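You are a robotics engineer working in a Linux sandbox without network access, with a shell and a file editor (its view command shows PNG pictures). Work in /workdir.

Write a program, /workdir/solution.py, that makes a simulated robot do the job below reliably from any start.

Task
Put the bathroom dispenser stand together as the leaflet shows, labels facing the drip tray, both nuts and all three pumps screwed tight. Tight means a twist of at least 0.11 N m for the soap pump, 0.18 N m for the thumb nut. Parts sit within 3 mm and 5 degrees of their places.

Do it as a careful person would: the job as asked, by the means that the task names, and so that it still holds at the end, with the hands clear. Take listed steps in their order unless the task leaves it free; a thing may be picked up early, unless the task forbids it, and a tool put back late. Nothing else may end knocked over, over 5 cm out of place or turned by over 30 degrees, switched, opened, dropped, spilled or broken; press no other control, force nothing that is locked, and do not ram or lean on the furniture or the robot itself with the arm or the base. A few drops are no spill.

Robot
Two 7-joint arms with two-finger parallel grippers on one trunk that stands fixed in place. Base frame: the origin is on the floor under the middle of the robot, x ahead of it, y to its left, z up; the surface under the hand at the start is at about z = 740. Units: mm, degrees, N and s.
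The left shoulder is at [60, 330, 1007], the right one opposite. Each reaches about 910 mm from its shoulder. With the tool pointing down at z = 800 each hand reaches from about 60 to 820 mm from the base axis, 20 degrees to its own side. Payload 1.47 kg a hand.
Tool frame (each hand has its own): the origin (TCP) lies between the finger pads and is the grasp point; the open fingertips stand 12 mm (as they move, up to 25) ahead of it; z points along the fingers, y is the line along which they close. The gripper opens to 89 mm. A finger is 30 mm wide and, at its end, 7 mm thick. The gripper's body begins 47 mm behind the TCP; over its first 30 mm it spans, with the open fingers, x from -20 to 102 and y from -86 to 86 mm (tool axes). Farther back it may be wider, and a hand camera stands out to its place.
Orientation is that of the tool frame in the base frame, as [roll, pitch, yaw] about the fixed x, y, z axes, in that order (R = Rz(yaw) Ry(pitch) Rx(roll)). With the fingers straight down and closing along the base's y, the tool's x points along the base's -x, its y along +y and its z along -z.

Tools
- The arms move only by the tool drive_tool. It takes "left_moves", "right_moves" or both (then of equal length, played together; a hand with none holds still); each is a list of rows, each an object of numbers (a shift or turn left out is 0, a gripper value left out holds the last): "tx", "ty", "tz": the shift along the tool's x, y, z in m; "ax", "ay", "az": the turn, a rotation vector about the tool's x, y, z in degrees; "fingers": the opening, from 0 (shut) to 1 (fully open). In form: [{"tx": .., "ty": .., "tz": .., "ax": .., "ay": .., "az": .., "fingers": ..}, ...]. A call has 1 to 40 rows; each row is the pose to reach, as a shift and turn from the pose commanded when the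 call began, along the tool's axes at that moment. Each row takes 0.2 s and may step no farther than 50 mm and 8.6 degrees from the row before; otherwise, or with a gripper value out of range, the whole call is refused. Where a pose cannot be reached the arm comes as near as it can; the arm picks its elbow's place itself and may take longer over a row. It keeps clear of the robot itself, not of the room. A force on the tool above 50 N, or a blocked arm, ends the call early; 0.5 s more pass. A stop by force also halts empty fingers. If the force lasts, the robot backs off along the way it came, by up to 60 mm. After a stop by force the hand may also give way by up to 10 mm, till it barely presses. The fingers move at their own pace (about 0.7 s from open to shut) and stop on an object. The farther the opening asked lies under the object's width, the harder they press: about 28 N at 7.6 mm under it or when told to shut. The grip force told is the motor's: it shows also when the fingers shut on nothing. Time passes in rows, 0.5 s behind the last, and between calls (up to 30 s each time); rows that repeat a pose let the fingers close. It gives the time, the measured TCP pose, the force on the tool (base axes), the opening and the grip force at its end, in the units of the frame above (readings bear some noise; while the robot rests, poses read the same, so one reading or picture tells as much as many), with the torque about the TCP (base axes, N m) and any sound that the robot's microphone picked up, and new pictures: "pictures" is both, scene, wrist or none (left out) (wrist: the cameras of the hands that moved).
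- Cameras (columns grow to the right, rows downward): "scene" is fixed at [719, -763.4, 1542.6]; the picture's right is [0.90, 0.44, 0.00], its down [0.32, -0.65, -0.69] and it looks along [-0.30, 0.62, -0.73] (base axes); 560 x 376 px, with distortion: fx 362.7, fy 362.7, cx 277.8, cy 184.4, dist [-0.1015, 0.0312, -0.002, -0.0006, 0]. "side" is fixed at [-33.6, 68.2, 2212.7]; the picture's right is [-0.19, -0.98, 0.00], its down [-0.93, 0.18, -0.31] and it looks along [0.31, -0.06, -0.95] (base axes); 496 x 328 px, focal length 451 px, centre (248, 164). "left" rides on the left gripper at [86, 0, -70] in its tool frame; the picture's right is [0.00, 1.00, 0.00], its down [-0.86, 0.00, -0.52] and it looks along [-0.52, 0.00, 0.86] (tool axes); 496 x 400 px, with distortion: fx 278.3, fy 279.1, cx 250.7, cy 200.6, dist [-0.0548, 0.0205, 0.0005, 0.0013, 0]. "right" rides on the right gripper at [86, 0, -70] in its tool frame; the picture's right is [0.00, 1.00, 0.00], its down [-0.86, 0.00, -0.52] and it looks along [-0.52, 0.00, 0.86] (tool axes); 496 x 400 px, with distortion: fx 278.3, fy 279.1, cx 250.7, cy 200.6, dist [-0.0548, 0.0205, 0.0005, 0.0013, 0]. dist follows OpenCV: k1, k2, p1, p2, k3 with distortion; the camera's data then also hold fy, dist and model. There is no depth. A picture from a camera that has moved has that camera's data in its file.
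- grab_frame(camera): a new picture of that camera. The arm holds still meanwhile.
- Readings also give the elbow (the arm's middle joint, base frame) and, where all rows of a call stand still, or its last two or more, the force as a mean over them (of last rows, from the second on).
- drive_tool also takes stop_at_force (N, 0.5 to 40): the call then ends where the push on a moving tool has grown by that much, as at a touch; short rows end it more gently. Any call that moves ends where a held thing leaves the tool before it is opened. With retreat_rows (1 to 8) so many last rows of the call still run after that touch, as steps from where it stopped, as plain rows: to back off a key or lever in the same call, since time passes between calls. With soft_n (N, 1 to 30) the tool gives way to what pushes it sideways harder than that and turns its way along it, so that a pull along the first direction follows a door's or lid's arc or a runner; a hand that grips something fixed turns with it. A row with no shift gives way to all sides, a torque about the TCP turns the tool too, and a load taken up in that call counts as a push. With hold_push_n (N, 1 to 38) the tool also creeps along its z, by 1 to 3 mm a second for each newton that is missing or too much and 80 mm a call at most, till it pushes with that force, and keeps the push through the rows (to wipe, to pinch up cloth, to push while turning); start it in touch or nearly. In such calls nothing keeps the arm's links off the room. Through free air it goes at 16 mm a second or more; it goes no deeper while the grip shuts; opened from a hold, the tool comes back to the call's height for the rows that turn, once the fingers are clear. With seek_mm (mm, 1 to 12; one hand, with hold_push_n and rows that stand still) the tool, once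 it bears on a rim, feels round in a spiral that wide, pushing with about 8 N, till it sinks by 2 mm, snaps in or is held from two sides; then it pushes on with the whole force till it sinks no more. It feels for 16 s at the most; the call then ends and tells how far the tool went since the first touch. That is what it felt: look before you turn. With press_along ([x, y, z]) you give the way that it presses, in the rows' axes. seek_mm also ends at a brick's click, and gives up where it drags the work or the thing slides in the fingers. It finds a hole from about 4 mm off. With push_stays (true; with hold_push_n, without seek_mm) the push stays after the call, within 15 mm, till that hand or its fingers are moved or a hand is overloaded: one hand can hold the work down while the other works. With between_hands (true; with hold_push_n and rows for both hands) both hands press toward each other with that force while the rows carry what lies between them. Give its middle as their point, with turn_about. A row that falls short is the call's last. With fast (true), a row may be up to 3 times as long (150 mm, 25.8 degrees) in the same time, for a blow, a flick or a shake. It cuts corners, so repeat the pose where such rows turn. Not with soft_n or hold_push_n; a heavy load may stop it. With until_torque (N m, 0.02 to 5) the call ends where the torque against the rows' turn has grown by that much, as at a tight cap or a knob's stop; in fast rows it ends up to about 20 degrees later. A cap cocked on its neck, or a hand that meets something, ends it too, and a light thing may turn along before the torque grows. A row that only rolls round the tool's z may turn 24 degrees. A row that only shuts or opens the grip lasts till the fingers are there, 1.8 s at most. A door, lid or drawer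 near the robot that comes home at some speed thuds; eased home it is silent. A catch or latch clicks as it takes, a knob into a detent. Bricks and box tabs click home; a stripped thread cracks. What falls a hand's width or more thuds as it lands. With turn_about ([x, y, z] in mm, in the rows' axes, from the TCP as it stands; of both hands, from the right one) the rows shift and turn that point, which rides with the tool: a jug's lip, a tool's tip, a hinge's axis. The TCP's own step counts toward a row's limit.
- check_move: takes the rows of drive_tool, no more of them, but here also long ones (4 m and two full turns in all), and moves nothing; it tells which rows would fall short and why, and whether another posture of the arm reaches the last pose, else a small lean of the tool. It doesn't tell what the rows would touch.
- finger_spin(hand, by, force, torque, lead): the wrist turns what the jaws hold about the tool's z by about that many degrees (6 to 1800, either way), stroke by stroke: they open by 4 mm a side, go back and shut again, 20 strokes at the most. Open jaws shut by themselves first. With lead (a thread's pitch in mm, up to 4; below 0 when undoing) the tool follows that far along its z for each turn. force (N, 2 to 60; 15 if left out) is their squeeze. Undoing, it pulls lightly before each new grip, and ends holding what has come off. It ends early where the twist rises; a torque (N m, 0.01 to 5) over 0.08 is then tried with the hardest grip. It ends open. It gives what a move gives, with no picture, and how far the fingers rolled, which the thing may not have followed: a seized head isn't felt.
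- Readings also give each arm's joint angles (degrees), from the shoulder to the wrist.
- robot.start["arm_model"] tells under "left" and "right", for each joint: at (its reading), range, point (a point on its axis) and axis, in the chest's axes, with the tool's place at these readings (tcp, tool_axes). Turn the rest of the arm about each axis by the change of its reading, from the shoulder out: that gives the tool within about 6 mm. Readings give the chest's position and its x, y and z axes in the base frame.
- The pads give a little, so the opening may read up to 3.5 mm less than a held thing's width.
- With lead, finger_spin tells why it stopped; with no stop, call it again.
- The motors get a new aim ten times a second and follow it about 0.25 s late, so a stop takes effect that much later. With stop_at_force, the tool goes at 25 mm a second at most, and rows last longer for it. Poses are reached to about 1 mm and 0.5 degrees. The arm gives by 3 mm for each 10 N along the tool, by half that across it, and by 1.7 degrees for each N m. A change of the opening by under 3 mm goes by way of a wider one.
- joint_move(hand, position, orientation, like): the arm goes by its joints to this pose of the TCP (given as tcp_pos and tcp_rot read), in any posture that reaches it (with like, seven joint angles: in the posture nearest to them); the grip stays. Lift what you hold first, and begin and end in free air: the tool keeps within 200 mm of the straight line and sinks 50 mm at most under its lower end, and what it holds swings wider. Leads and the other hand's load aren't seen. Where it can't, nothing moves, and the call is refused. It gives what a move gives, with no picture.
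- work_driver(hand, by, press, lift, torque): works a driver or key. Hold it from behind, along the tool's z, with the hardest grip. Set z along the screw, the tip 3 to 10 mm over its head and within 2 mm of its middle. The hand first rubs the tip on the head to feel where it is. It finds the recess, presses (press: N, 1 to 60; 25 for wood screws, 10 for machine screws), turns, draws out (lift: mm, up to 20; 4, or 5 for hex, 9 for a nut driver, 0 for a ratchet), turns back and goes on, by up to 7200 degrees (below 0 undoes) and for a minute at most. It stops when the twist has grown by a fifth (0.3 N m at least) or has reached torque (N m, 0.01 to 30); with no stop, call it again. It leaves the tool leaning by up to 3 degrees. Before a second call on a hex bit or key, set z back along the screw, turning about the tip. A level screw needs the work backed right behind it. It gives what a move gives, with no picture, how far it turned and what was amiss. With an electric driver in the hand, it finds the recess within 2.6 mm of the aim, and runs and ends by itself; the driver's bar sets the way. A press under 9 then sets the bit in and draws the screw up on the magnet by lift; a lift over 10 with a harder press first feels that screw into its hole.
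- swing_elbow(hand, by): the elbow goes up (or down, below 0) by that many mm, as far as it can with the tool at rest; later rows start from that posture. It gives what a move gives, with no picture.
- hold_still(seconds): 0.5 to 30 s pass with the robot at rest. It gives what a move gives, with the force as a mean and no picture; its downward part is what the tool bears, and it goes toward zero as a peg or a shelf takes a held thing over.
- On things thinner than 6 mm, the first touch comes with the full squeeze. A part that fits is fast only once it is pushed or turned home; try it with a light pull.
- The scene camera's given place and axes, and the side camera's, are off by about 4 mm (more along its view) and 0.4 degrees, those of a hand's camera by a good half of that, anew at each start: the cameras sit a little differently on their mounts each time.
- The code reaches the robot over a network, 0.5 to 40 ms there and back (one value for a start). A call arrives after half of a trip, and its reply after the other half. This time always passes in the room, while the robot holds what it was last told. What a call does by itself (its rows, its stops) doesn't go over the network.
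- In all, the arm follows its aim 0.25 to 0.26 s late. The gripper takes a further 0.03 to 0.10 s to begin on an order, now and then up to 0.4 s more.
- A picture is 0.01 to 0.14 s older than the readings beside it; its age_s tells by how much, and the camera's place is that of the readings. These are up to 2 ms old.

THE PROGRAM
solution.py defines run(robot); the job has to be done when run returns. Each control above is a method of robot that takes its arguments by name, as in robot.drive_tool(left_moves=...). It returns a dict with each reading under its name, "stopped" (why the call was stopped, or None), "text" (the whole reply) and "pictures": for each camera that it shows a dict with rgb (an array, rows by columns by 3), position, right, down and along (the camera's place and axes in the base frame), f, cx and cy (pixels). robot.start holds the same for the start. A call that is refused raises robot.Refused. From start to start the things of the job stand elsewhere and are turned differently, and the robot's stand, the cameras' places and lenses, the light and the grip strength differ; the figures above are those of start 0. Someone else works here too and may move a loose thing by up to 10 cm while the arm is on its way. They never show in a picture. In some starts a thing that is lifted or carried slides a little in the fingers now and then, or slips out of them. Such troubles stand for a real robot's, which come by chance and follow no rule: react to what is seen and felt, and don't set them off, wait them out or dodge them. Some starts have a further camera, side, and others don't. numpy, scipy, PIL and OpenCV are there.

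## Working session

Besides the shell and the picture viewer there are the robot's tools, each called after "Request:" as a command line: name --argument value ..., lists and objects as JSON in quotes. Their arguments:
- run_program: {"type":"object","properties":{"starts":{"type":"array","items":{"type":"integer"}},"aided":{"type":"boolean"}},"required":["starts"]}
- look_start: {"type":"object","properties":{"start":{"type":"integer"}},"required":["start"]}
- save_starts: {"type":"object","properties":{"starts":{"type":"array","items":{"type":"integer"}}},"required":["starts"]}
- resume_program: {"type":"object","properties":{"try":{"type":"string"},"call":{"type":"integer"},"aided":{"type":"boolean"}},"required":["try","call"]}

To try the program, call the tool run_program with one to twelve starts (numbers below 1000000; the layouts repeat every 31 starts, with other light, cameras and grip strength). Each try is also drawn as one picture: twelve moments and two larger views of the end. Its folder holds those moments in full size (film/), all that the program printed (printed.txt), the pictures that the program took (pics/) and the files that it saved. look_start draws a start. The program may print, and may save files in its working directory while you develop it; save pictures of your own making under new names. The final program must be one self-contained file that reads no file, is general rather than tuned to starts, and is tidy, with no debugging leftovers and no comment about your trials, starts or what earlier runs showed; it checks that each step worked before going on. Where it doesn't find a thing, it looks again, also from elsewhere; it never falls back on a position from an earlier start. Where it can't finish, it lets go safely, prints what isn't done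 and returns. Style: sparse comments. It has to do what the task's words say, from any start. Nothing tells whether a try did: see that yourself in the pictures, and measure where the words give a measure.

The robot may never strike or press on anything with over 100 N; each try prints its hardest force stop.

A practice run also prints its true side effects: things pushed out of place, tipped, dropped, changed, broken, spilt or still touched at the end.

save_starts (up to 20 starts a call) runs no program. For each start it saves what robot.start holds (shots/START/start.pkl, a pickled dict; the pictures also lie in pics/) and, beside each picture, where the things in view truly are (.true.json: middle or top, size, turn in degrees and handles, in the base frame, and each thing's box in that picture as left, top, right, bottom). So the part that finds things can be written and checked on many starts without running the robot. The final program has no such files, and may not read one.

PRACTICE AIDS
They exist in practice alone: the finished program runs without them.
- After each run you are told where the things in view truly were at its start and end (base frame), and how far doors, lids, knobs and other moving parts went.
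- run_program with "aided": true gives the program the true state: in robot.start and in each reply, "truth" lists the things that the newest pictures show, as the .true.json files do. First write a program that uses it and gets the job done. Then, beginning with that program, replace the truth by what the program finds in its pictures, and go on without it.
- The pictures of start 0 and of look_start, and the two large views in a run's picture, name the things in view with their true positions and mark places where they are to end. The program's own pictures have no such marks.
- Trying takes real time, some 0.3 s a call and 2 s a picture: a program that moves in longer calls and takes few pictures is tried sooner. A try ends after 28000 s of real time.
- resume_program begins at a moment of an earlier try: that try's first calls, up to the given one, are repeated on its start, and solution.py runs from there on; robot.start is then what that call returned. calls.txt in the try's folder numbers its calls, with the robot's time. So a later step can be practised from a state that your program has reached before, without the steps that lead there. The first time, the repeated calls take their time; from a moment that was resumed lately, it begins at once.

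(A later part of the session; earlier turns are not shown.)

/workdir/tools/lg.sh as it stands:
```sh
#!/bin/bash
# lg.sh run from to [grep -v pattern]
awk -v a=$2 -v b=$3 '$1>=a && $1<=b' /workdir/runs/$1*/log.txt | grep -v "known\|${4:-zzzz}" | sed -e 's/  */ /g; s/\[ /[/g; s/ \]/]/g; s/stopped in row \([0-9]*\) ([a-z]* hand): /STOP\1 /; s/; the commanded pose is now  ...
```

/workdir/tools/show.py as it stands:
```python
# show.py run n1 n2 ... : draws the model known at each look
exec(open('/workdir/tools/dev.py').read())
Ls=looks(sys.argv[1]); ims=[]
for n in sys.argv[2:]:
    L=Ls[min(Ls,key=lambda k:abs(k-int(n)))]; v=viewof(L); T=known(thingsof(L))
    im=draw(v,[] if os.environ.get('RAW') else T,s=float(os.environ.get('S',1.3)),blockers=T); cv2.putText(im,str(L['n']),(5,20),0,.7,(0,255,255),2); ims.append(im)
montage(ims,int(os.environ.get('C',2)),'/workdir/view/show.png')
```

```bash
cd /workdir; W=170 tools/lg.sh 030_start41 690 830 "support\|evidence\|spot\| fit \|best_fit" | head -230
```

```text
 690 1288.9 > r d1 [-0.1 0.9 4.7 0 0 0] {f6} @[560.6 -121.3 886.8] q[23 18 -1 107 0 54 -35] F[0.3 -0.5 0] T[0.02, -0.01, 0.02] w46.0
 691 1290.0 > r d1 [0 0 0 0 0 0] @[560.9 -121.4 886.9] q[23 18 -1 107 0 55 -35] F[-1.1 0.3 1.1] T[0.0, -0.01, 0.02] w32.1
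 692 1292.4 > r d8 [0 0 0 0 0 179.7] {'hp': 4, 'ut': 0.13} @[561.4 -120.9 885] q[44 20 -23 107 10 55 138] F[-0.9 0.8 3.2] T[-0.01, 0.02, 0.01] w32.1
 693 1293.3 > r d1 [0 0 0 0 0 0] @[561 -121.8 883.1] q[44 20 -23 107 10 55 138] F[0.7 -1.2 -0.7] T[0.0, 0.01, -0.01] w46.0
 694 1294.2 > r d2 [-0.2 0.7 -49.9 0.2 0 -0.1] @[560.2 -121.6 932.8] q[44 17 -24 103 7 62 140] F[-0.3 0.5 -0.5] T[0.03, 0.02, -0.04] w46.0
 695 1296.3 > r d8 [0 0 0 0 0 -180] {'ut': 0.3} @[560.4 -121.4 932.7] q[24 15 -1 103 0 61 -35] F[-0.2 -1 -1.2] T[0.03, 0.0, 0.02] w46.0
 696 1298.5 > r d2 [0 0 42 0 0 0] {f6} @[560.9 -121.7 889.8] q[24 18 -1 107 0 55 -35] F[-0.1 0.3 0.6] T[0.04, -0.01, 0.0] w46.0
 697 1300.1 > r d1 [0 0 0 0 0 0] @[561.1 -121.7 890.2] q[24 18 -1 107 0 55 -35] F[0 -0.1 0.8] T[-0.01, 0.04, -0.02] w32.0
 698 1302.5 > r d8 [0 0 0 0 0 180] {'hp': 4, 'ut': 0.13} @[561.1 -121.3 888.9] q[40 19 -19 107 7 55 110] F[0.2 0.6 0.3] T[-0.06, -0.01, -0.14] w31.6 STOP8 the torque grew
 698 1302.5 tighten
 699 1303.6 > r d3 [0 0 0 0 0 3.5] @[561.2 -121.4 888.8] q[40 19 -19 107 7 55 113] F[0.3 -0.5 0.2] T[-0.05, -0.01, 0.0] w31.6
 700 1304.7 > r d3 [0 0 0 0 0 3.5] @[560.6 -121 888.9] q[40 19 -20 107 8 55 116] F[-0.1 -0.2 -0.4] T[-0.01, 0.02, -0.05] w31.6
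 701 1305.8 > r d3 [0 0 0 0 0 3.5] @[560.8 -120.9 888.8] q[41 19 -20 107 8 55 120] F[0.5 0 -0.1] T[0.02, 0.04, 0.19] w31.6
 702 1306.9 > r d3 [0 0 0 0 0 3.5] @[560.9 -120.9 888.8] q[41 19 -20 107 8 55 123] F[-1.2 -0.9 -0.3] T[0.01, 0.05, 0.19] w31.6
 703 1308.0 > r d3 [0 0 0 0 0 3.5] @[561.1 -120.8 888.9] q[42 19 -21 107 8 55 126] F[0.2 0.1 -0.2] T[0.0, -0.01, 0.31] w31.6
 703 1308.0 = tighten True 
 704 1308.9 > r d1 [0 0 0 0 0 0] @[561.1 -120.9 888.8] q[42 19 -21 107 8 55 126] F[0.9 -0.2 1.1] T[-0.04, -0.03, 0.01] w45.7
 705 1310.0 > r d1 [0 0 0 0 0 0] @[561.2 -120.9 888.9] q[42 19 -21 107 8 55 126] F[0 0.2 1.1] T[0.03, 0.0, 0.03] w31.6
 706 1310.9 > r d1 [0 0 0 0 0 -3.5] @[560.4 -121.3 888.9] q[41 19 -20 107 8 55 123] F[1.2 0 0.2] T[0.08, -0.01, -0.03] w31.6
 707 1311.8 > r d1 [0 0 0 0 0 0] @[560.3 -121.3 889] q[41 19 -20 107 8 55 123] F[-0.2 0.3 -0.7] T[-0.01, 0.04, 0.03] w45.7
 708 1312.9 > r d3 [-0.1 -0.1 -60 0 0 0] @[559.6 -121.7 948.8] q[41 15 -21 102 6 64 124] F[-0.8 1.2 0.5] T[-0.01, -0.01, 0.01] w45.7
 708 1312.9 = screw soap pump [563.6 -112.7 851.3] yaw161.2 | true [562.0, -111.0, 851.0] 173.0 0 err[1.6 -1.7 0.3] 
 708 1312.9 make_sure soap pump [563.6 -112.7 845.4] yaw161.2 | true [562.0, -111.0, 851.0] 173.0 0 err[1.6 -1.7 -5.6] is not all the way down
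 709 1312.9 look right [535.5 -203 1017.5]
 710 1316.3 > r d13 [-91.8 85.6 33.8 21.5 51.2 -42.4] @[503.9 -8.6 916.4] q[67 35 -16 89 -40 84 126] F[-0.7 -0.7 0.1] T[0.0, 0.01, 0.0] w0.0
 711 1316.3 look right [500.1 -3.5 1025.4]
 711 1316.3 settle_upright 0.42 soap pump [561.2 -112 844.4] yaw173.7 | true [562.0, -111.0, 845.0] 173.0 0 err[-0.8 -1 -0.6]
 711 1316.3 in_seat True 
 711 1316.3 = make_sure soap pump [561.2 -112 844.4] yaw173.7 | true [562.0, -111.0, 845.0] 173.0 0 err[-0.8 -1 -0.6] 
 711 1316.3 = fasten cpu4
 711 1316.3 fasten
 711 1316.3 bring soap pump [538.7 -400.2 782.3] yaw-106.1 tilt103.4 | true [534.0, -407.0, 770.0] 110.0 102 err[4.7 6.8 12.3]
 711 1316.3 = plan_step soap pump [538.7 -400.2 782.3] yaw-106.1 tilt103.4 | true [534.0, -407.0, 770.0] 110.0 102 err[4.7 6.8 12.3] cpu2
 712 1323.0 > r d17 [410 452 166.1 9.4 -53.6 -18.5] @[298.5 -559.7 1150.1] q[20 -39 -39 110 -24 101 23] F[0.3 -0.7 -0.8] T[-0.01, -0.02, 0.0] w0.0
 713 1325.0 > r joint0 @[299.9 -560.2 1149.7] q[-42 -26 -1 111 0 94 -3] F[0.2 -0.2 -0.1] T[0.0, -0.01, -0.01] w0.0
 714 1331.8 > l d31 [-438.5 818.6 306.4 -18.1 -52.6 -135.6] @[490.7 -349.6 844.6] q[37 60 32 69 -72 24 -73] F[-0.6 0.4 0.8] T[0.05, 0.02, 0.01] w17.7
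 715 1331.8 look left [382.5 -330.8 861.4]
 715 1331.8 = confirm False soap pump [538.7 -400.2 782.3] yaw-106.1 tilt103.4 | true [534.0, -407.0, 770.0] 110.0 102 err[4.7 6.8 12.3] 
 715 1331.8 = confirm False pump holder [562.5 -363.3 779] yaw90.4 | true [563.0, -363.0, 779.0] -89.0 0 err[-0.5 -0.3 0] 
 715 1331.8 hunt soap pump [538.7 -400.2 782.3] yaw-106.1 tilt103.4 | true [534.0, -407.0, 770.0] 110.0 102 err[4.7 6.8 12.3]
 715 1331.8 inspect soap pump None 200
 716 1336.9 > l d19 [-2.6 -53.7 -85.6 -3 -18.7 -141] @[450.7 -350.1 936.7] q[53 50 20 61 -46 48 57] F[0.6 0 -0.9] T[-0.02, -0.01, 0.0] w0.2
 717 1336.9 look left [479.5 -365 1043]
 718 1343.1 > l d28 [-365.1 -712.2 -505.1 20.8 -29.7 -67.8] @[301.8 559.9 1148.2] q[-29 -26 -11 112 -4 94 1] F[0 -0.5 0.5] T[-0.04, 0.0, 0.02] w0.2
 719 1346.1 > r d12 [89.4 -223.4 190.9 11.1 -13.2 79.5] @[512.7 -445.8 958.3] q[-38 -2 17 122 19 59 89] F[0 -0.7 -0.1] T[0.01, 0.0, -0.02] w0.0
 720 1346.1 look right [462 -532.4 1001.3]
 721 1348.6 > r d9 [-142.5 -0.1 63.7 0 50 0] @[589.2 -311.5 937.4] q[-3 33 22 80 -34 96 143] F[-0.4 -1.3 0.7] T[0.03, -0.02, 0.01] w0.0
 722 1348.6 look right [572.1 -338.3 1041.8]
 723 1352.0 > r d14 [100.6 10.5 32.1 29.8 -23.5 -85.8] @[529.6 -395.2 966.8] q[-36 -2 28 120 -1 58 23] F[0.6 0.9 0.7] T[0.0, -0.02, 0.01] w0.0
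 724 1352.0 look right [597.9 -436 1041.5]
 724 1352.0 = inspect False soap pump None cpu14
 725 1368.0 > r d9 [-234.6 -166.3 -111 9.2 26.4 -28.8] @[402.5 -130.1 1060.4] q[-8 -46 37 144 17 48 19] F[-0.4 -0.7 1.9] T[-0.02, 0.04, 0.01] w0.0
 726 1368.0 look right [438.9 -131.2 1163.3]
 727 1369.4 > r swing0 {'by': 300} @[402.8 -129.7 1060.2] q[26 -36 11 143 -16 47 44] F[0.6 -0.5 -0.4] T[-0.01, 0.0, -0.01] w0.0 right hand out of reach, approached as far
 728 1371.7 > r d8 [222.5 0 134.4 0 0 0] @[661.9 -129.2 1061] q[16 10 5 101 -18 41 32] F[0.3 -0.8 -0.7] T[-0.01, 0.04, 0.0] w0.0
 729 1371.7 look right [698.7 -130.1 1163.8]
 730 1373.8 > r d8 [0 300 0 0 0 0] @[662.6 -431.1 1060.4] q[-7 4 -4 108 10 37 -18] F[0 0.6 0.2] T[0.03, 0.03, -0.01] w0.0
 731 1373.8 look right [699 -432.2 1163.3]
 732 1375.8 > r d7 [-222.6 9.9 -134.4 0 0 0] @[403.6 -439.8 1060.3] q[-13 -47 -8 151 6 46 -23] F[0 -1.2 0.3] T[0.02, 0.05, 0.03] w0.0
 733 1375.8 look right [440.2 -440.8 1163.1]
 734 1377.9 > r d8 [-42.1 120 -130 -10.9 -29.8 39] @[299.2 -560.1 1150.2] q[-30 -26 -10 111 -4 94 1] F[-0.6 0 0.7] T[-0.01, 0.01, 0.0] w0.0
 735 1380.9 > l d12 [-197.4 395.7 89.5 -10.9 29.8 39] @[403.6 131.7 1058.8] q[3 -41 29 144 5 46 28] F[-1.1 -0.3 0.2] T[0.0, -0.06, 0.0] w0.2
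 736 1380.9 look left [442.1 132.5 1163]
 737 1383.2 > l d8 [222.5 0.1 134.4 0 0 0] @[664.9 130.4 1058.8] q[-11 12 36 100 -27 43 37] F[0.1 0 -0.9] T[0.02, 0.04, 0.02] w0.2
 738 1383.2 look left [703 131.4 1163.2]
 739 1384.0 > l swing0 {'by': 300} @[664.8 130.1 1059.1] q[-11 12 36 100 -27 43 37] F[-0.5 0.1 0.4] T[0.02, 0.02, -0.02] w0.2 left hand out of reach, approached as far as
 740 1386.2 > l d8 [0 -300 0 0 0 0] @[664 431 1058.6] q[-37 5 27 108 6 37 -15] F[-0.5 -0.1 -1.1] T[0.01, 0.0, 0.04] w0.2
 741 1386.2 look left [702.3 432.2 1162.9]
 742 1388.1 > l d7 [-222.5 -10 -134.4 0 0 0] @[404.5 440.2 1059.1] q[-40 -47 12 150 30 52 -43] F[-0.5 -0.7 -0.8] T[0.01, -0.02, 0.06] w0.2
 743 1388.1 look left [442.1 441.3 1163.7]
 743 1388.1 inspect soap pump [820.5 -715.1 792.5] yaw-143.2 tilt176.1 | true [534.0, -407.0, 770.0] 110.0 102 err[286.5 -308.1 22.5] 60
 744 1397.0 > l d8 [-42 -120 -129.9 10.9 -29.8 -39] @[301.2 561.7 1147.6] q[-62 -26 12 111 6 94 -10] F[0.3 -0.6 0.4] T[-0.02, -0.02, 0.0] w0.2
 745 1400.3 > r d13 [420.1 -151.6 203 11.9 32.7 -38.8] @[719.1 -712.3 946.4] q[-30 42 -6 71 34 42 -54] F[0.1 0.8 -0.2] T[-0.02, -0.04, 0.01] w0.0
 746 1400.3 look right [750.5 -713.4 1050.9]
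 746 1400.3 = inspect False soap pump None 
 747 1404.8 > r d12 [-109 -366.9 -68.1 6.2 -43.9 -30.1] @[591.1 -346.6 943] q[5 21 -6 93 -3 76 -29] F[0.5 -0.3 0.8] T[-0.02, 0.03, 0.01] w0.0
 748 1404.8 look right [674.9 -299.7 994.9]
 749 1408.2 > r d14 [-29.3 -76.1 20.2 -28.4 -11.8 -85.6] @[524.2 -296.1 927.9] q[11 -2 2 130 -33 50 -85] F[0.7 -0.6 0.3] T[0.02, 0.01, 0.03] w0.0
 750 1408.2 look right [471.9 -203.6 953]
 751 1411.6 > r d14 [-152.9 -66.4 122.5 -6.5 73.2 31.5] @[562.4 -495.4 883.9] q[-31 38 -5 85 41 92 -138] F[0.5 -0.1 -0.6] T[0.02, 0.01, 0.01] w0.0
 752 1411.6 look right [563.3 -492.3 993]
 752 1411.6 = hunt soap pump [540.3 -392.8 780.5] yaw-92.6 tilt103.2 | true [534.0, -407.0, 770.0] 110.0 102 err[6.3 14.2 10.5] cpu30
 752 1411.6 hunt pump holder [562.5 -363.3 779] yaw90.4 | true [563.0, -363.0, 779.0] -89.0 0 err[-0.5 -0.3 0]
 752 1411.6 inspect pump holder None 200
 753 1419.1 > r d4 [57.8 0 -8.3 0 -15 0] @[562.1 -465 932.9] q[-22 23 -7 95 32 82 -129] F[0.2 -0.2 0.2] T[0.02, -0.02, -0.02] w0.0
 754 1419.1 look right [563.1 -433.8 1037.5]
 755 1421.4 > r d8 [93.1 5.2 27 9.9 -29.3 -28.7] @[567.8 -371.8 963.3] q[-5 10 -1 105 4 68 -128] F[0.5 0.4 -0.4] T[0.01, 0.04, -0.02] w0.0
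 756 1421.4 look right [529 -302.9 1038.6]
 757 1424.6 > r d13 [10.4 -10.4 0.8 -6.5 0 89.8] @[553.2 -368.1 963.8] q[-1 2 -4 115 3 59 -37] F[-0.4 -0.5 -0.4] T[-0.02, 0.0, 0.01] w0.0
 758 1424.6 look right [622.3 -328.9 1038.7]
 758 1424.6 = inspect True pump holder [562.6 -363.3 779] yaw90.5 | true [563.0, -363.0, 779.0] -89.0 0 err[-0.4 -0.3 0] cpu2
 758 1424.6 = hunt pump holder [562.6 -363.3 779] yaw90.5 | true [563.0, -363.0, 779.0] -89.0 0 err[-0.4 -0.3 0] cpu2
 758 1424.6 = plan_step soap pump [540.3 -392.8 780.5] yaw-92.6 tilt103.2 | true [534.0, -407.0, 770.0] 110.0 102 err[6.3 14.2 10.5] cpu2
 759 1431.5 > r d10 [-85.1 14 87.8 16.6 5.4 48.5] @[492.5 -419.8 870.2] q[-8 3 -11 132 28 48 -21] F[-0.7 0.3 0] T[-0.05, 0.0, 0.01] w18.0
 760 1431.5 look right [564.1 -469.3 936.1]
 760 1431.5 = confirm True soap pump [540.1 -396 782.1] yaw-99.2 tilt103.3 | true [534.0, -407.0, 770.0] 110.0 102 err[6.1 11 12.1] 
 760 1431.5 = confirm True pump holder [562.4 -363.4 779] yaw90.5 | true [563.0, -363.0, 779.0] -89.0 0 err[-0.6 -0.4 0] 
 760 1431.5 = plan_step soap pump [540.1 -396 782.1] yaw-99.2 tilt103.3 | true [534.0, -407.0, 770.0] 110.0 102 err[6.1 11 12.1] cpu3
 761 1435.5 > r d2 [0.1 11.8 0.7 7.2 -0.1 1.8] @[489.7 -429.4 864.9] q[-12 5 -13 131 37 52 -29] F[0.3 0.2 0.2] T[-0.02, -0.03, -0.02] w18.0
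 761 1435.5 take soap pump [540.1 -396 782.1] yaw-99.2 tilt103.3 | true [534.0, -407.0, 770.0] 110.0 102 err[6.1 11 12.1] pick(right w4.4 at[12.7 -12.7 10.2] z[-0.7 0.7 0
 762 1438.8 > r d3 [0.1 0.2 69.9 0 0 0] {f6} @[500.6 -400.3 802.1] q[-10 13 -9 132 45 43 -35] F[0.4 0 0.1] T[0.02, -0.01, 0.02] w18.0
 763 1439.5 > r d1 [-0.3 -0.1 4.4 0 0 0] {f6} @[500.5 -397.7 798.9] q[-10 14 -9 133 46 43 -35] F[0.6 -0.1 -1.2] T[0.05, 0.0, 0.01] w18.0
 764 1440.6 > r d1 [0 0 0 0 0 0] @[501.5 -398.1 799] q[-10 14 -9 132 46 43 -35] F[-0.5 0.1 -0.4] T[0.01, -0.01, 0.02] w5.3
 765 1445.5 > r d5 [-38 -95.5 40 0 0 0] {f14} @[501.4 -287.8 806.8] q[-1 9 -2 138 50 34 -25] F[0.3 -0.2 -0.7] T[0.01, 0.04, 0.07] w5.3
 765 1445.5 = take soap pump [540 -285.7 789.8] yaw-99.2 tilt103.4 | true [534.0, -407.0, 770.0] 110.0 102 err[6 121.3 19.8] 
 765 1445.5 put soap pump [540 -285.7 789.8] yaw-99.2 tilt103.4 | true [534.0, -407.0, 770.0] 110.0 102 err[6 121.3 19.8] grasp([12.7 -12.7 10.2] z[-0.68, 0.68, 0.26]) pl
 766 1448.2 > r d2 [0 -11.5 -47.2 0 0 0] {f6} @[496.4 -298.7 854.2] q[-2 2 -4 139 43 41 -18] F[0.5 -1 -3.6] T[0.03, 0.12, -0.01] w5.3
 767 1454.2 > r d26 [-236.1 -240.1 158.5 -75.3 13.1 -67.1] @[374 51.7 822.4] q[50 40 26 98 -58 93 56] F[0.3 -0.3 0.9] T[-0.01, 0.02, 0.02] w5.3
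 768 1454.2 look right [400.1 151.7 857.4]
 768 1454.2 = in_hand False soap pump [409.1 64.9 802.8] yaw76.0 tilt101.8 | true [413.0, 15.0, 797.0] -145.0 125 err[-3.9 49.9 5.8] [0 0 0] 
 768 1454.2 lower 4 False
 769 1457.3 > r d13 [3.3 -42.6 29.5 0 0 0] {f6} @[373.8 51.9 809.7] q[50 42 26 98 -58 92 57] F[0.9 1 0.9] T[-0.02, -0.07, 0.05] w5.3 STOP6  changed by as much as was aske
 769 1457.3 = lower False 
 770 1458.2 > r d1 [0 0 0 0 0 0] @[373.9 51.9 809.7] q[50 42 26 98 -58 92 56] F[0.2 0.4 0.2] T[0.0, -0.03, 0.0] w12.8
 771 1459.3 > r d3 [0.4 0.2 -60 0 0 0] @[344.7 86.5 840.5] q[55 43 27 91 -56 98 54] F[-0.8 -0.3 -0.4] T[0.03, 0.0, -0.03] w12.8 right hand out of reach, approached as far
 772 1460.0 > r d1 [0 0 0 0 0 0] @[344.8 86.4 840.6] q[55 43 27 91 -56 98 54] F[-0.2 1 0.8] T[0.01, -0.06, 0.0] w12.8
 772 1460.0 = put soap pump [409.1 64.1 757.7] yaw75.6 tilt102.0 | true [413.0, 15.0, 797.0] -145.0 125 err[-3.9 49.1 -39.3] 
 773 1460.0 look right [370.8 186.7 875]
 773 1460.0 = confirm False soap pump [409.1 64.1 757.7] yaw75.6 tilt102.0 | true [378.0, -7.0, 758.0] 103.0 102 err[31.1 71.1 -0.3] 
 773 1460.0 hunt soap pump [409.1 64.1 757.7] yaw75.6 tilt102.0 | true [378.0, -7.0, 758.0] 103.0 102 err[31.1 71.1 -0.3]
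 773 1460.0 inspect soap pump None 200
 774 1464.0 > r d15 [22 113.2 -18 47.1 -28.5 70] @[400.1 69 943.2] q[26 12 27 108 -11 61 89] F[-0.6 0.8 0.1] T[0.02, 0.02, -0.02] w0.0
 775 1464.0 look right [467.4 27.7 1018.6]
 776 1466.1 > r d7 [-79.2 -50.6 24.3 -9.9 29.3 28.7] @[358.1 151.4 913.1] q[58 40 18 72 -36 95 140] F[0.1 0.8 0.3] T[-0.04, 0.02, -0.02] w0.0
 777 1466.1 look right [372.1 123.1 1017.6]
 778 1469.1 > r d12 [118.4 46.2 53.3 -9.8 -45.2 61] @[381.9 17.1 934.3] q[29 -7 17 135 10 36 159] F[0.2 -0.6 0] T[-0.02, -0.03, 0.01] w0.0
 779 1469.1 look right [330.8 -69.3 977.1]
 779 1469.1 = inspect True soap pump [377.8 -6.3 759.5] yaw105.5 tilt103.1 | true [378.0, -7.0, 758.0] 103.0 102 err[-0.2 0.7 1.5] cpu11
 779 1469.1 = hunt soap pump [377.8 -6.3 759.5] yaw105.5 tilt103.1 | true [378.0, -7.0, 758.0] 103.0 102 err[-0.2 0.7 1.5] cpu11
 779 1469.1 = plan_step soap pump [377.8 -6.3 759.5] yaw105.5 tilt103.1 | true [378.0, -7.0, 758.0] 103.0 102 err[-0.2 0.7 1.5] 
 780 1484.3 > r d15 [11.1 -47.9 87.1 -34 12.2 -97.7] @[430.8 5.1 848] q[23 28 20 100 -4 70 62] F[-0.8 -0.4 -0.1] T[-0.01, -0.01, 0.03] w46.1
 781 1484.3 look right [527.2 -14.9 895.2]
 781 1484.3 = confirm True soap pump [377.8 -6.4 759.5] yaw105.2 tilt102.8 | true [378.0, -7.0, 758.0] 103.0 102 err[-0.2 0.6 1.5] 
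 781 1484.3 take soap pump [377.8 -6.4 759.5] yaw105.2 tilt102.8 | true [378.0, -7.0, 758.0] 103.0 102 err[-0.2 0.6 1.5] pick(right w31.6 at[-17.8 10.3 75] z[0.9 -0.5 0] 
 782 1488.2 > r d3 [0 0.1 69.9 -0.2 0.3 0.2] {f6} @[411.2 -3.1 781.8] q[24 30 19 108 -5 60 63] F[0.5 0.4 -0.5] T[0.01, 0.05, -0.02] w46.1
 783 1489.0 > r d1 [-0.2 -0.1 5.7 0 0 0] {f6} @[408.8 -3.5 776.4] q[24 31 19 109 -6 59 63] F[0.3 -0.7 -0.8] T[0.01, 0.0, 0.01] w46.1
 784 1489.9 > r d1 [0 0 0 0 0 0] @[408.6 -3.6 776.2] q[24 31 19 109 -6 59 63] F[-0.5 -0.1 -0.8] T[0.04, 0.0, 0.01] w31.9
 785 1492.2 > r d2 [-10 9.2 -42.9 0 0 0] {f14} @[409.1 -3.5 821.2] q[23 26 20 108 -4 64 63] F[-0.6 -0.5 -0.2] T[-0.02, 0.01, 0.01] w31.9
 785 1492.2 = take soap pump [378.3 -6.3 804.4] yaw105.0 tilt102.7 | true [378.0, -7.0, 758.0] 103.0 102 err[0.3 0.7 46.4] 
 785 1492.2 put soap pump [378.3 -6.3 804.4] yaw105.0 tilt102.7 | true [378.0, -7.0, 758.0] 103.0 102 err[0.3 0.7 46.4] grasp([-17.8 10.3 75] z[0.87, -0.5, -0.0]) place([
 786 1497.5 > r d23 [65.6 92.6 -160.4 -35.9 83.6 64.1] @[486.3 -91.9 978.3] q[53 49 2 75 -60 128 135] F[-0.4 -0.4 -0.4] T[0.03, -0.03, 0.02] w31.9
 787 1497.5 look right [475 -24.2 1063.2]
 787 1497.5 = in_hand True soap pump [481.9 -117.9 955.3] yaw-52.1 tilt1.9 | true [481.0, -119.0, 955.0] -54.0 1 err[0.9 1.1 0.3] [1.7 0.1 1.9] 
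 787 1497.5 = check_stand 
 788 1498.8 > r d1 [-2.4 -0.4 0.9 0 -2.1 -0.2] @[487.7 -91.9 976.3] q[53 49 2 75 -59 127 135] F[0.6 -0.5 0.5] T[0.03, -0.04, -0.02] w31.9
 788 1498.8 lower 3 False
 789 1500.5 > r d2 [-28 -0.1 1 0 0 0] {f6} @[487.5 -93.3 947.2] q[53 51 2 75 -58 125 138] F[0.1 0.1 -0.1] T[0.01, -0.01, 0.03] w31.9
 790 1501.2 > r d1 [0.3 -0.5 -0.8 0.2 -0.1 -0.4] {f6} @[488 -92.1 948.5] q[53 51 2 74 -58 125 137] F[-0.4 0 0.2] T[0.0, 0.02, 0.03] w31.9
 791 1504.3 > r d3 [-63.3 -0.1 3.1 -0.2 0.1 0.4] {f6} @[488.2 -93 884.5] q[53 58 2 72 -56 122 142] F[0.1 -0.3 0.5] T[0.07, 0.01, 0.02] w31.9
 792 1505.0 > r d1 [0.1 0 -0.6 0.1 0 -0.4] {f6} @[488.2 -93.1 884.5] q[52 58 2 72 -56 122 142] F[1.1 0.3 0.8] T[-0.01, 0.02, -0.02] w31.9
 793 1505.7 > r d1 [0.1 0 -0.7 0 0 0] {f6} @[487.6 -91.3 885.7] q[53 58 2 72 -56 122 142] F[-1 -1.4 -0.2] T[0.03, 0.0, 0.02] w31.9
 794 1506.4 > r d1 [-0.7 -0.3 0.7 0 0 0] {f6} @[488 -91.6 884.2] q[53 58 2 72 -56 122 142] F[0.3 0.3 -0.2] T[0.02, 0.01, 0.0] w31.9
 795 1507.2 > r d1 [-2.5 0.3 0.7 -0.1 0 0.4] {f6} @[488.1 -93 882.3] q[53 58 2 72 -56 122 142] F[-0.3 -0.5 0.7] T[-0.01, 0.01, -0.01] w31.9
 796 1507.9 > r d1 [-0.4 -0.1 -0.6 0.2 0 -0.4] {f6} @[488 -91.4 882] q[53 58 2 72 -55 122 142] F[1 -0.9 1.1] T[0.05, -0.03, -0.01] w31.9
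 797 1508.6 > r d1 [-0.2 0 0.5 0 0 0] {f6} @[487.7 -92.7 881.8] q[53 58 2 72 -55 122 142] F[-0.8 0.3 -1] T[0.0, 0.0, -0.02] w31.9
 798 1509.3 > r d1 [-0.1 -0.3 -0.3 0 0 0] {f6} @[487.7 -92.6 881.8] q[53 58 2 72 -55 122 142] F[0.5 0.2 0.4] T[0.03, -0.03, 0.04] w31.9
 799 1510.0 > r d1 [-0.1 -0.3 -0.3 0 0 0] {f6} @[488 -91.6 881.8] q[53 59 2 72 -55 122 142] F[-0.7 -0.2 0.6] T[-0.03, -0.02, -0.01] w31.9
 800 1511.4 > r d4 [-14.1 -0.1 0.5 0 0 0] {f6} @[488.3 -91.1 875] q[53 60 1 71 -55 122 142] F[-0.2 1.2 -0.3] T[0.0, 0.0, 0.01] w31.9 STOP4  changed by as much as was aske
 800 1511.4 = lower True 
 801 1512.3 > r d1 [0 0 0 0 0 0] @[488.1 -91.7 874.9] q[53 59 2 72 -55 122 142] F[0.1 -0.4 -0.6] T[0.0, 0.01, 0.01] w39.8
 802 1513.4 > r d3 [60 -0.1 -2.2 0 0 0] @[489 -92 935.7] q[54 52 1 74 -57 124 138] F[1.4 0 -0.4] T[0.02, 0.03, -0.01] w39.8
 802 1513.4 = put soap pump [483.3 -117.4 851] yaw-52.1 | true [562.0, -111.0, 845.0] 173.0 0 err[-78.7 -6.4 6] 
 802 1513.4 = bring soap pump [483.3 -117.4 851] yaw-52.1 | true [562.0, -111.0, 845.0] 173.0 0 err[-78.7 -6.4 6] cpu57
 802 1513.4 aim_spout soap pump [483.3 -117.4 851] yaw-52.1 | true [562.0, -111.0, 845.0] 173.0 0 err[-78.7 -6.4 6]
 803 1516.5 > r d8 [-7 39.4 -73.6 21.4 -33.4 -7.5] @[439.6 -24.6 931.7] q[49 24 13 101 -48 92 137] F[-0.3 -0.3 0.2] T[0.0, 0.01, 0.01] w0.0
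 804 1516.5 look right [436.2 -20 1040.7]
 805 1519.1 > r d9 [91.9 0 21.1 0 -50 0] @[475.7 -85.1 992.7] q[24 2 8 110 -4 68 94] F[0.2 0.5 0.6] T[-0.01, -0.01, 0.01] w0.0
 806 1519.1 look right [515.7 -154.2 1067.1]
 806 1519.1 make_sure soap pump [483.3 -117.4 851] yaw-52.1 | true [483.0, -117.0, 851.0] -54.0 0 err[0.3 -0.4 0] did not stay on its thread
 806 1519.1 settle_upright 0.30 soap pump [483.2 -116.8 851.1] yaw-52.5 | true [483.0, -117.0, 851.0] -54.0 0 err[0.2 0.2 0.1]
 806 1519.1 in_seat False 
 806 1519.1 !! make_sure the soap pump did not stay on its thread
 806 1519.1 !! aim_spout the soap pump did not stay on its thread
 806 1519.1 !! fasten the soap pump did not stay on its thread
 806 1519.1 recover
 806 1519.1 review
 806 1519.1 measure_stand
 807 1522.3 > r d6 [-58 -70 94.5 0 35 0] @[510.7 -7.2 894.4] q[43 30 9 93 -41 78 127] F[-0.1 -0.8 0.1] T[-0.01, -0.02, -0.03] w0.0
 808 1522.3 look right [521.6 -26.9 1001.2]
 809 1525.4 > r d12 [153.2 -17.5 -2 20 -36.2 -57.8] @[585.7 -99.4 992.4] q[7 22 20 86 -7 75 28] F[-0.7 -0.3 -0.2] T[-0.03, 0.01, -0.03] w0.0
 810 1525.4 look right [671.7 -100.4 1059.6]
 811 1529.6 > r d14 [-19.9 95.8 20.8 17 -15.7 88.7] @[565.2 -194.7 971.6] q[-1 8 8 109 22 63 87] F[-0.3 -0.6 -0.2] T[0.01, -0.01, -0.02] w0.0
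 812 1529.6 look right [565.2 -298.3 1005.9]
 812 1529.6 = measure_stand 
 812 1529.6 settle_upright 0.54 drip tray [567.3 -68.9 759.8] yaw-7.6 | true [568.0, -69.0, 760.0] 173.0 0 err[-0.7 0.1 -0.2]
 812 1529.6 in_seat True 
 812 1529.6 = review cpu2
 812 1529.6 hunt soap pump None
 812 1529.6 inspect soap pump None 200
 813 1533.0 > r d5 [-31.3 107.2 6.8 9.5 4.9 28.5] @[456.8 -163.2 976.7] q[0 -16 17 135 20 51 125] F[0.5 -0.4 0.6] T[0.02, 0.01, 0.02] w0.0
 814 1533.0 look right [406.7 -249.8 1020.2]
 815 1536.5 > r d14 [-53.3 10.4 7.3 -9.2 15.7 -89.9] @[475.6 -112 984.2] q[9 -2 20 117 -3 63 60] F[1.1 -0.5 -0.4] T[-0.03, -0.02, -0.03] w0.0
 816 1536.5 look right [544.6 -151.9 1058.8]
 817 1539.3 > r d10 [-122.7 -74 65.2 -15.1 48.8 27] @[409.9 10.9 911.1] q[46 31 23 96 -50 98 142] F[-0.6 -0.3 0.2] T[0.0, -0.01, 0.03] w0.0
 818 1539.3 look right [406.7 15.9 1020.1]
 818 1539.3 = inspect True soap pump [483.3 -116.8 850.5] yaw-53.8 | true [483.0, -117.0, 851.0] -54.0 0 err[0.3 0.2 -0.5] cpu14
 818 1539.3 = hunt soap pump [483.3 -116.8 850.5] yaw-53.8 | true [483.0, -117.0, 851.0] -54.0 0 err[0.3 0.2 -0.5] cpu14
 818 1539.3 = recover cpu16
 818 1539.3 draw_stand_near
 818 1539.3 = draw_stand_near 
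 818 1539.3 install drip tray [567.5 -67.7 759.8] yaw-7.4 | true [568.0, -69.0, 760.0] 173.0 0 err[-0.5 1.3 -0.2]
 818 1539.3 = install drip tray [567.5 -67.7 759.8] yaw-7.4 | true [568.0, -69.0, 760.0] 173.0 0 err[-0.5 1.3 -0.2] 
 818 1539.3 install shampoo [630.4 -128.2 810.5] yaw173.0 | true [631.0, -129.0, 810.0] 173.0 0 err[-0.6 0.8 0.5]
 818 1539.3 = install shampoo [630.4 -128.2 810.5] yaw173.0 | true [631.0, -129.0, 810.0] 173.0 0 err[-0.6 0.8 0.5] 
 818 1539.3 install conditioner [560.8 -121.7 810.5] yaw171.8 | true [561.0, -121.0, 810.0] 173.0 0 err[-0.2 -0.7 0.5]
 818 1539.3 = install conditioner [560.8 -121.7 810.5] yaw171.8 | true [561.0, -121.0, 810.0] 173.0 0 err[-0.2 -0.7 0.5] 
 818 1539.3 install body wash [490.3 -111.8 810.5] yaw172.7 | true [491.0, -111.0, 811.0] 173.0 0 err[-0.7 -0.8 -0.5]
 818 1539.3 = install body wash [490.3 -111.8 810.5] yaw172.7 | true [491.0, -111.0, 811.0] 173.0 0 err[-0.7 -0.8 -0.5] 
 818 1539.3 install lock bar [561.5 -121.2 851] yaw-7.0 | true [562.0, -121.0, 851.0] 173.0 0 err[-0.5 -0.2 0]
 818 1539.3 = install lock bar [561.5 -121.2 851] yaw-7.0 | true [562.0, -121.0, 851.0] 173.0 0 err[-0.5 -0.2 0] 
 818 1539.3 fasten
 818 1539.3 = fasten 
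 818 1539.3 fasten
 818 1539.3 = fasten 
 818 1539.3 fasten
 818 1539.3 = fasten 
 818 1539.3 fasten
 818 1539.3 = fasten 
 818 1539.3 fasten
 818 1539.3 aim_spout soap pump [483.3 -116.8 850.5] yaw-53.8 | true [483.0, -117.0, 851.0] -54.0 0 err[0.3 0.2 -0.5]
 819 1554.3 > r d5 [80.9 -9.2 23.6 0 -20 0] @[451.2 -42.5 962.2] q[29 12 24 106 -36 80 125] F[0.1 1.1 -0.1] T[0.0, 0.03, -0.01] w0.0
 820 1554.3 look right [467.1 -70.2 1066.6]
 821 1556.1 > r d6 [57.7 0 3 0 -30 0] @[476.2 -85 992.4] q[14 2 18 110 -5 68 94] F[0.6 -0.5 0.1] T[-0.01, -0.02, 0.01] w0.0
 822 1556.1 look right [515.8 -154 1067.1]
 822 1556.1 make_sure soap pump [483.3 -116.8 850.5] yaw-53.8 | true [483.0, -117.0, 851.0] -54.0 0 err[0.3 0.2 -0.5] did not stay on its thread
 822 1556.1 settle_upright 0.37 soap pump [483.2 -117 850.8] yaw-54.0 | true [483.0, -117.0, 851.0] -54.0 0 err[0.2 0 -0.2]
 822 1556.1 in_seat True 
 822 1556.1 = make_sure soap pump [483.2 -117 850.8] yaw-54.0 | true [483.0, -117.0, 851.0] -54.0 0 err[0.2 0 -0.2] 
 823 1560.0 > r d14 [27.3 0.2 57.3 3.5 -3.1 -95.9] @[491 -112.4 936.9] q[10 5 17 116 -2 59 -8] F[-0.5 -0.3 -0.1] T[0.02, -0.01, 0.0] w45.8
 824 1562.4 > r d2 [0 0.1 46 0 0 0] {f6} @[491.1 -112.2 891.1] q[10 8 17 120 -3 52 -7] F[-0.7 0.1 0.4] T[0.03, 0.01, 0.01] w45.8
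```

```bash
cd /workdir; cat src/p2_parts.py; python3 tools/show.py 030_start41 715 720 752 760 768 773
```

```text
# ---------------------------------------------------------------- the things
# Each stands on its own z = 0. On the stand, x runs from the first bottle to the last
# and -y points to the tray. A bottle's label and a pump's spout also look along -y.
# A hold is: a point between the pads, the way they close, the width, how far past it the tips may go, and a cost.

PLATE, ROW, TRAY_ROW, POST_TOP, STUD_TOP, BOTTLE_TOP, BAR_TOP = 12.0, 22.0, -31.0, 108.0, 126.0, 117.0, 6.0
SOCKETS, POSTS = (-70.0, 0.0, 70.0), (-126.0, 126.0)


class Stand(Thing):
    name, colour, period, mistaken_for, loose = "stand", "steel", 360, [turn(z=180)], False
    solids = ([Box(142, 55, (0, PLATE), fillet=4.5), Socket(95, (TRAY_ROW - 21, TRAY_ROW + 21), (PLATE, 15), edges=False)]
              + [Socket((x - 26.5, x + 26.5), (ROW - 26.5, ROW + 26.5), (PLATE, 33), edges=False) for x in SOCKETS]
              + [Cylinder(6.9, (PLATE, POST_TOP), x, ROW) for x in POSTS]
              + [Cylinder(3.1, (POST_TOP, STUD_TOP), x, ROW) for x in POSTS])
    marks = ([Patch((0, TRAY_ROW, 14), (93.2, 0, 0), (0, 19.4, 0))]
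             + [Patch((x, ROW, 33.2), (24.7, 0, 0), (0, 24.7, 0)) for x in SOCKETS])
    probes = [("steel", lattice((-95, -45, -25, 25, 45, 95), (5, 22, 39), (30,))),
              ("steel", lattice(SOCKETS, (ROW - 25, ROW + 25), (30,))),
              ("steel", np.r_[lattice((-120, -60, 0, 60, 120), (-53,), (10,)), lattice((-141, 141), (-30, 30), (10,))]),
              ("plain", np.r_[lattice((-120, 120), (-25,), (10,)), lattice((-155, 155), (-30,), (0,)),
                              lattice((-100, -30, 30, 100), (-70, 72), (0,))])]


class Bottle(Thing):
    period, mistaken_for, rests = 90, [turn(z=30), turn(z=-30)], [np.eye(4), shift(0, 50, 21.6) @ turn(x=90)]
    solids = [Box(21.6, 21.6, (0, 94.7), fillet=3), Cylinder(10.7, (94.7, BOTTLE_TOP))]
    marks = [Ring(7.6, BOTTLE_TOP, tone=-1)]
    pitches, highest, yaw_step = range(0, 121, 12), 42, 15
    rolled = [turn_about((0, 0, 51), y=flip) @ turn(z=roll) for flip in (0, 180) for roll in (0, 30, -30)][1:]
    holds = [((0, 0, z), way, 43.5, (14, 6), cost) for z, cost in ((76, 0), (55, 1)) for way in np.eye(3)[:2]]

    def __init__(self, name="bottle", colour="cream", pose=None):
        super().__init__(pose)
        self.name, self.colour, self.label_found = name, colour, False
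        self.probes = [(colour, 16 * circle(8) + 90 * UP), (colour, np.r_[14 * circle(4) + 12 * UP, 14 * circle(4) + 50 * UP])]
        if colour == "cream":
            self.probes += [("white", 15 * circle(8) + 92 * UP), ("not cream", 42 * circle(8) + 92 * UP)]

    @property
    def set_downs(self):
        return self.rests[:1] if self.pose[2, 2] > 0.9 else self.rests


class Bar(Thing):
    name, colour, rests = "lock bar", "brass", [shift(z=14), np.eye(4)]
    solids = [Box(140, 19, (0, BAR_TOP), fillet=0.1)]
    marks = [Ring(12.2, BAR_TOP, x) for x in SOCKETS] + [Ring(4.3, BAR_TOP, x) for x in POSTS]
    probes = [("brass", lattice((-135, -105, -35, 35, 105, 135), (-14, 14), (5,))),
              ("plain", lattice((-152, 152), (-12, 12), (0,)))]
    mistaken_for, pitches, highest = [shift(x) for x in (-12, 12)], range(0, 33, 4), 132
    rolled = mistaken_for + [turn_about((0, 0, 3), x=roll) for roll in (-45, -20, 20, 45, 90)]
    holds = [((x, 0, 3), (0, 1, 0), 38, (4, 2), abs(x) / 30) for x in (0, -35, 35)]


class Tray(Thing):
    name, colour = "drip tray", "dark"
    solids = [Box(89.6, 16.2, (0, 15.5), tone=-1, fillet=1.2, hollow=2)]
    marks = [Patch((0, 0, 16), (87.6, 0, 0), (0, 14.6, 0), -1)] + [
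        Line((x + 1.1 * s, -10, 13), (x + 1.1 * s, 10, 13), (s, 0, 0), 1) for x in range(-75, 76, 10) for s in (-1, 1)]
    probes = [("dark", lattice(np.linspace(-84, 84, 8), (-12, 12), (10,)))]
    mistaken_for, pitches, highest = [shift(x) for x in (-20, -10, 10, 20)], range(0, 43, 6), 84
    rolled = mistaken_for[1:3] + [turn_about((0, 0, 8), x=roll) for roll in (-90, -50, -25, 25, 50, 90, 180)]
    holds = [((x, 0, 13), (0, 1, 0), 34, (5, 3), abs(x) / 40) for x in (0, -25, 25, -50, 50)]


class Nut(Thing):
    name, colour, period, sure, yaw_step = "thumb nut", "dark", 1, 0.45, 30
    solids, marks = [Cylinder(13, (4.7, 17.4)), Cylinder(7.8, (0, 4.7), tone=-1)], [Ring(3.6, 0, tone=-1)]
    probes = [("dark", 9 * circle(8) + 15 * UP), ("light", 22 * circle(8) + 10 * UP)]
    holds = [((0, 0, 10.5), way, 26.3, (6, 3, -1), 0) for way in circle(24)[:12]]
    pitches, highest, spine = (0, 45, 90), 132, np.outer((0, 17), UP)
    rolled = [turn_about((0, 0, 10), x=tilt * x, y=tilt * y)
              for tilt, count in ((45, 6), (90, 8), (135, 6), (180, 1)) for x, y, _ in circle(count)]

    @property
    def set_downs(self):
        """Upside down, it is righted by way of its side."""
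        return [shift(z=13) @ turn(x=90)] if self.pose[2, 2] < -0.6 else self.rests


class Pump(Thing):
    name, colour, period, sure = "soap pump", "dark", 360, 0.4
    rests = ([shift(z=z) @ turn(x=tilt) @ shift(z=-70) for z, tilt in ((15.5, 102), (16, 90), (18, 76), (28, 102))]
             + [turn(x=15), shift(z=100) @ turn(x=180)])
    solids = [Cylinder(15.7, (62.2, 78), tone=-1), Cylinder(11.4, (87, 100.2), tone=-1),
              Cylinder(4, (78, 87), edges=False), Cylinder(2.2, (0.6, 62.2), tone=1),
              Box(3.1, (-34, -9), (93.2, 99.4), tone=-1, fillet=2.9)]
    probes = [("dark", np.r_[11 * circle(4) + 70 * UP, 6 * circle(4) + 93 * UP]),
              ("tube", lattice((0,), (0,), (6, 14, 22, 30, 38, 46)))]
    set_downs = [rests[0] @ turn(z=78), rests[0] @ turn(z=-78)]
    pitches, highest, spine, yaw_step = range(0, 181, 12), 132, np.outer((62, 100), UP), 7.5
    holds = [((0, 0, z), way, *more) for way in circle(24)[:12] for z, *more in (
        (70, 31.6, (8, 4, 1), 0), (75, 31.6, (8, 4), 0.5), (93.5, 22.8, (5, 1), 3), (45, 4.4, (6,), 5), (15, 4.4, (6,), 6))]


class Holder(Thing):
    name, colour, loose = "pump holder", "wood", False
    solids = [Box(115, 35, (0, 12)), Box(115, 22, (62, 78)), Box((-115, -103), 22, (12, 62)), Box((103, 115), 22, (12, 62))]
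    marks = [Ring(3, 78, x, tone=-1) for x in (-75, 0, 75)]
    probes = [("wood", lattice(np.linspace(-110, 110, 5), (-17, 17), (75,))),
              ("wood", lattice((-105, 0, 105), (-28, 28), (10,)))]
    holds = [((x, 0, 70), turn(x=tilt)[:3, 1], 46, (7,), abs(x) / 30 + abs(tilt) / 4)
             for x in (0, -35, 35) for tilt in (0, -6, 6, -12, 12)]


class Rest(Thing):
    name, colour, loose = "bar rest", "wood", False
    solids = [Box(84, 8, (0, 6), edges=False)] + [Box((x - 6, x + 6), 30, (0, 14), edges=False) for x in (-90, 90)]


class Leaflet(Thing):
    name, colour, loose, period = "leaflet", "white", False, 360
    rests = [shift(z=5) @ turn(x=60)]
    solids = [Box(210, (-4, 297), (-150, 0), edges=False)]
    marks = [Patch((0, 148.5, 0), (210, 0, 0), (0, 148.5, 0), 1)]
    probes = [("white", lattice(np.linspace(-195, 195, 8), (12, 35), (0,))),
              ("white", lattice((-200, 200), (80, 140, 200, 280), (0,))),
              ("steel", lattice((-150, -50, 50, 150), (50, 65, 165, 180), (0,))),
              ("plain", lattice(np.linspace(-195, 195, 8), (-14,), (12,)))]


def finger_reach(opening):
    """How far the fingertips stand ahead of the TCP."""
    return np.sqrt(55 ** 2 - (opening / 2 - 9) ** 2) - 30


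def finger_hulls(opening):
    tip, y = finger_reach(opening), opening / 2
    hulls = [lattice((-16, 15), (y - 0.5, y + 6.5), (tip - 45, tip - 0.5)),
             lattice((-9, 9), (y, y + 13), (tip - 45, tip - 12)),
             np.vstack([lattice((-17, 17), (y, y + 19), (tip - 38, tip - 52)),
                        lattice((-17, 17), (8, 54 + 0.38 * opening), (-45,))])]
    return [hull * [1, side, 1] for hull in hulls for side in (-1, 1)]


class ShutFingers(Thing):
    solids = [Box(1, 1, 1, edges=False)]
    marks = [line for s in (-1, 1) for line in (
        Line((15, 2 * s, 22.8), (15, 5.4 * s, 22.8), UP, -1), Line((15, 6.1 * s, 22), (15, 6.1 * s, 12), (0, s, 0), -1),
        Line((8.6, 8 * s, 11.8), (8.6, 12 * s, 11.8), UP, -1),
        Line((8.6, 12.8 * s, 11), (8.6, 12.8 * s, -3), (0, s, 0), -1))]
```

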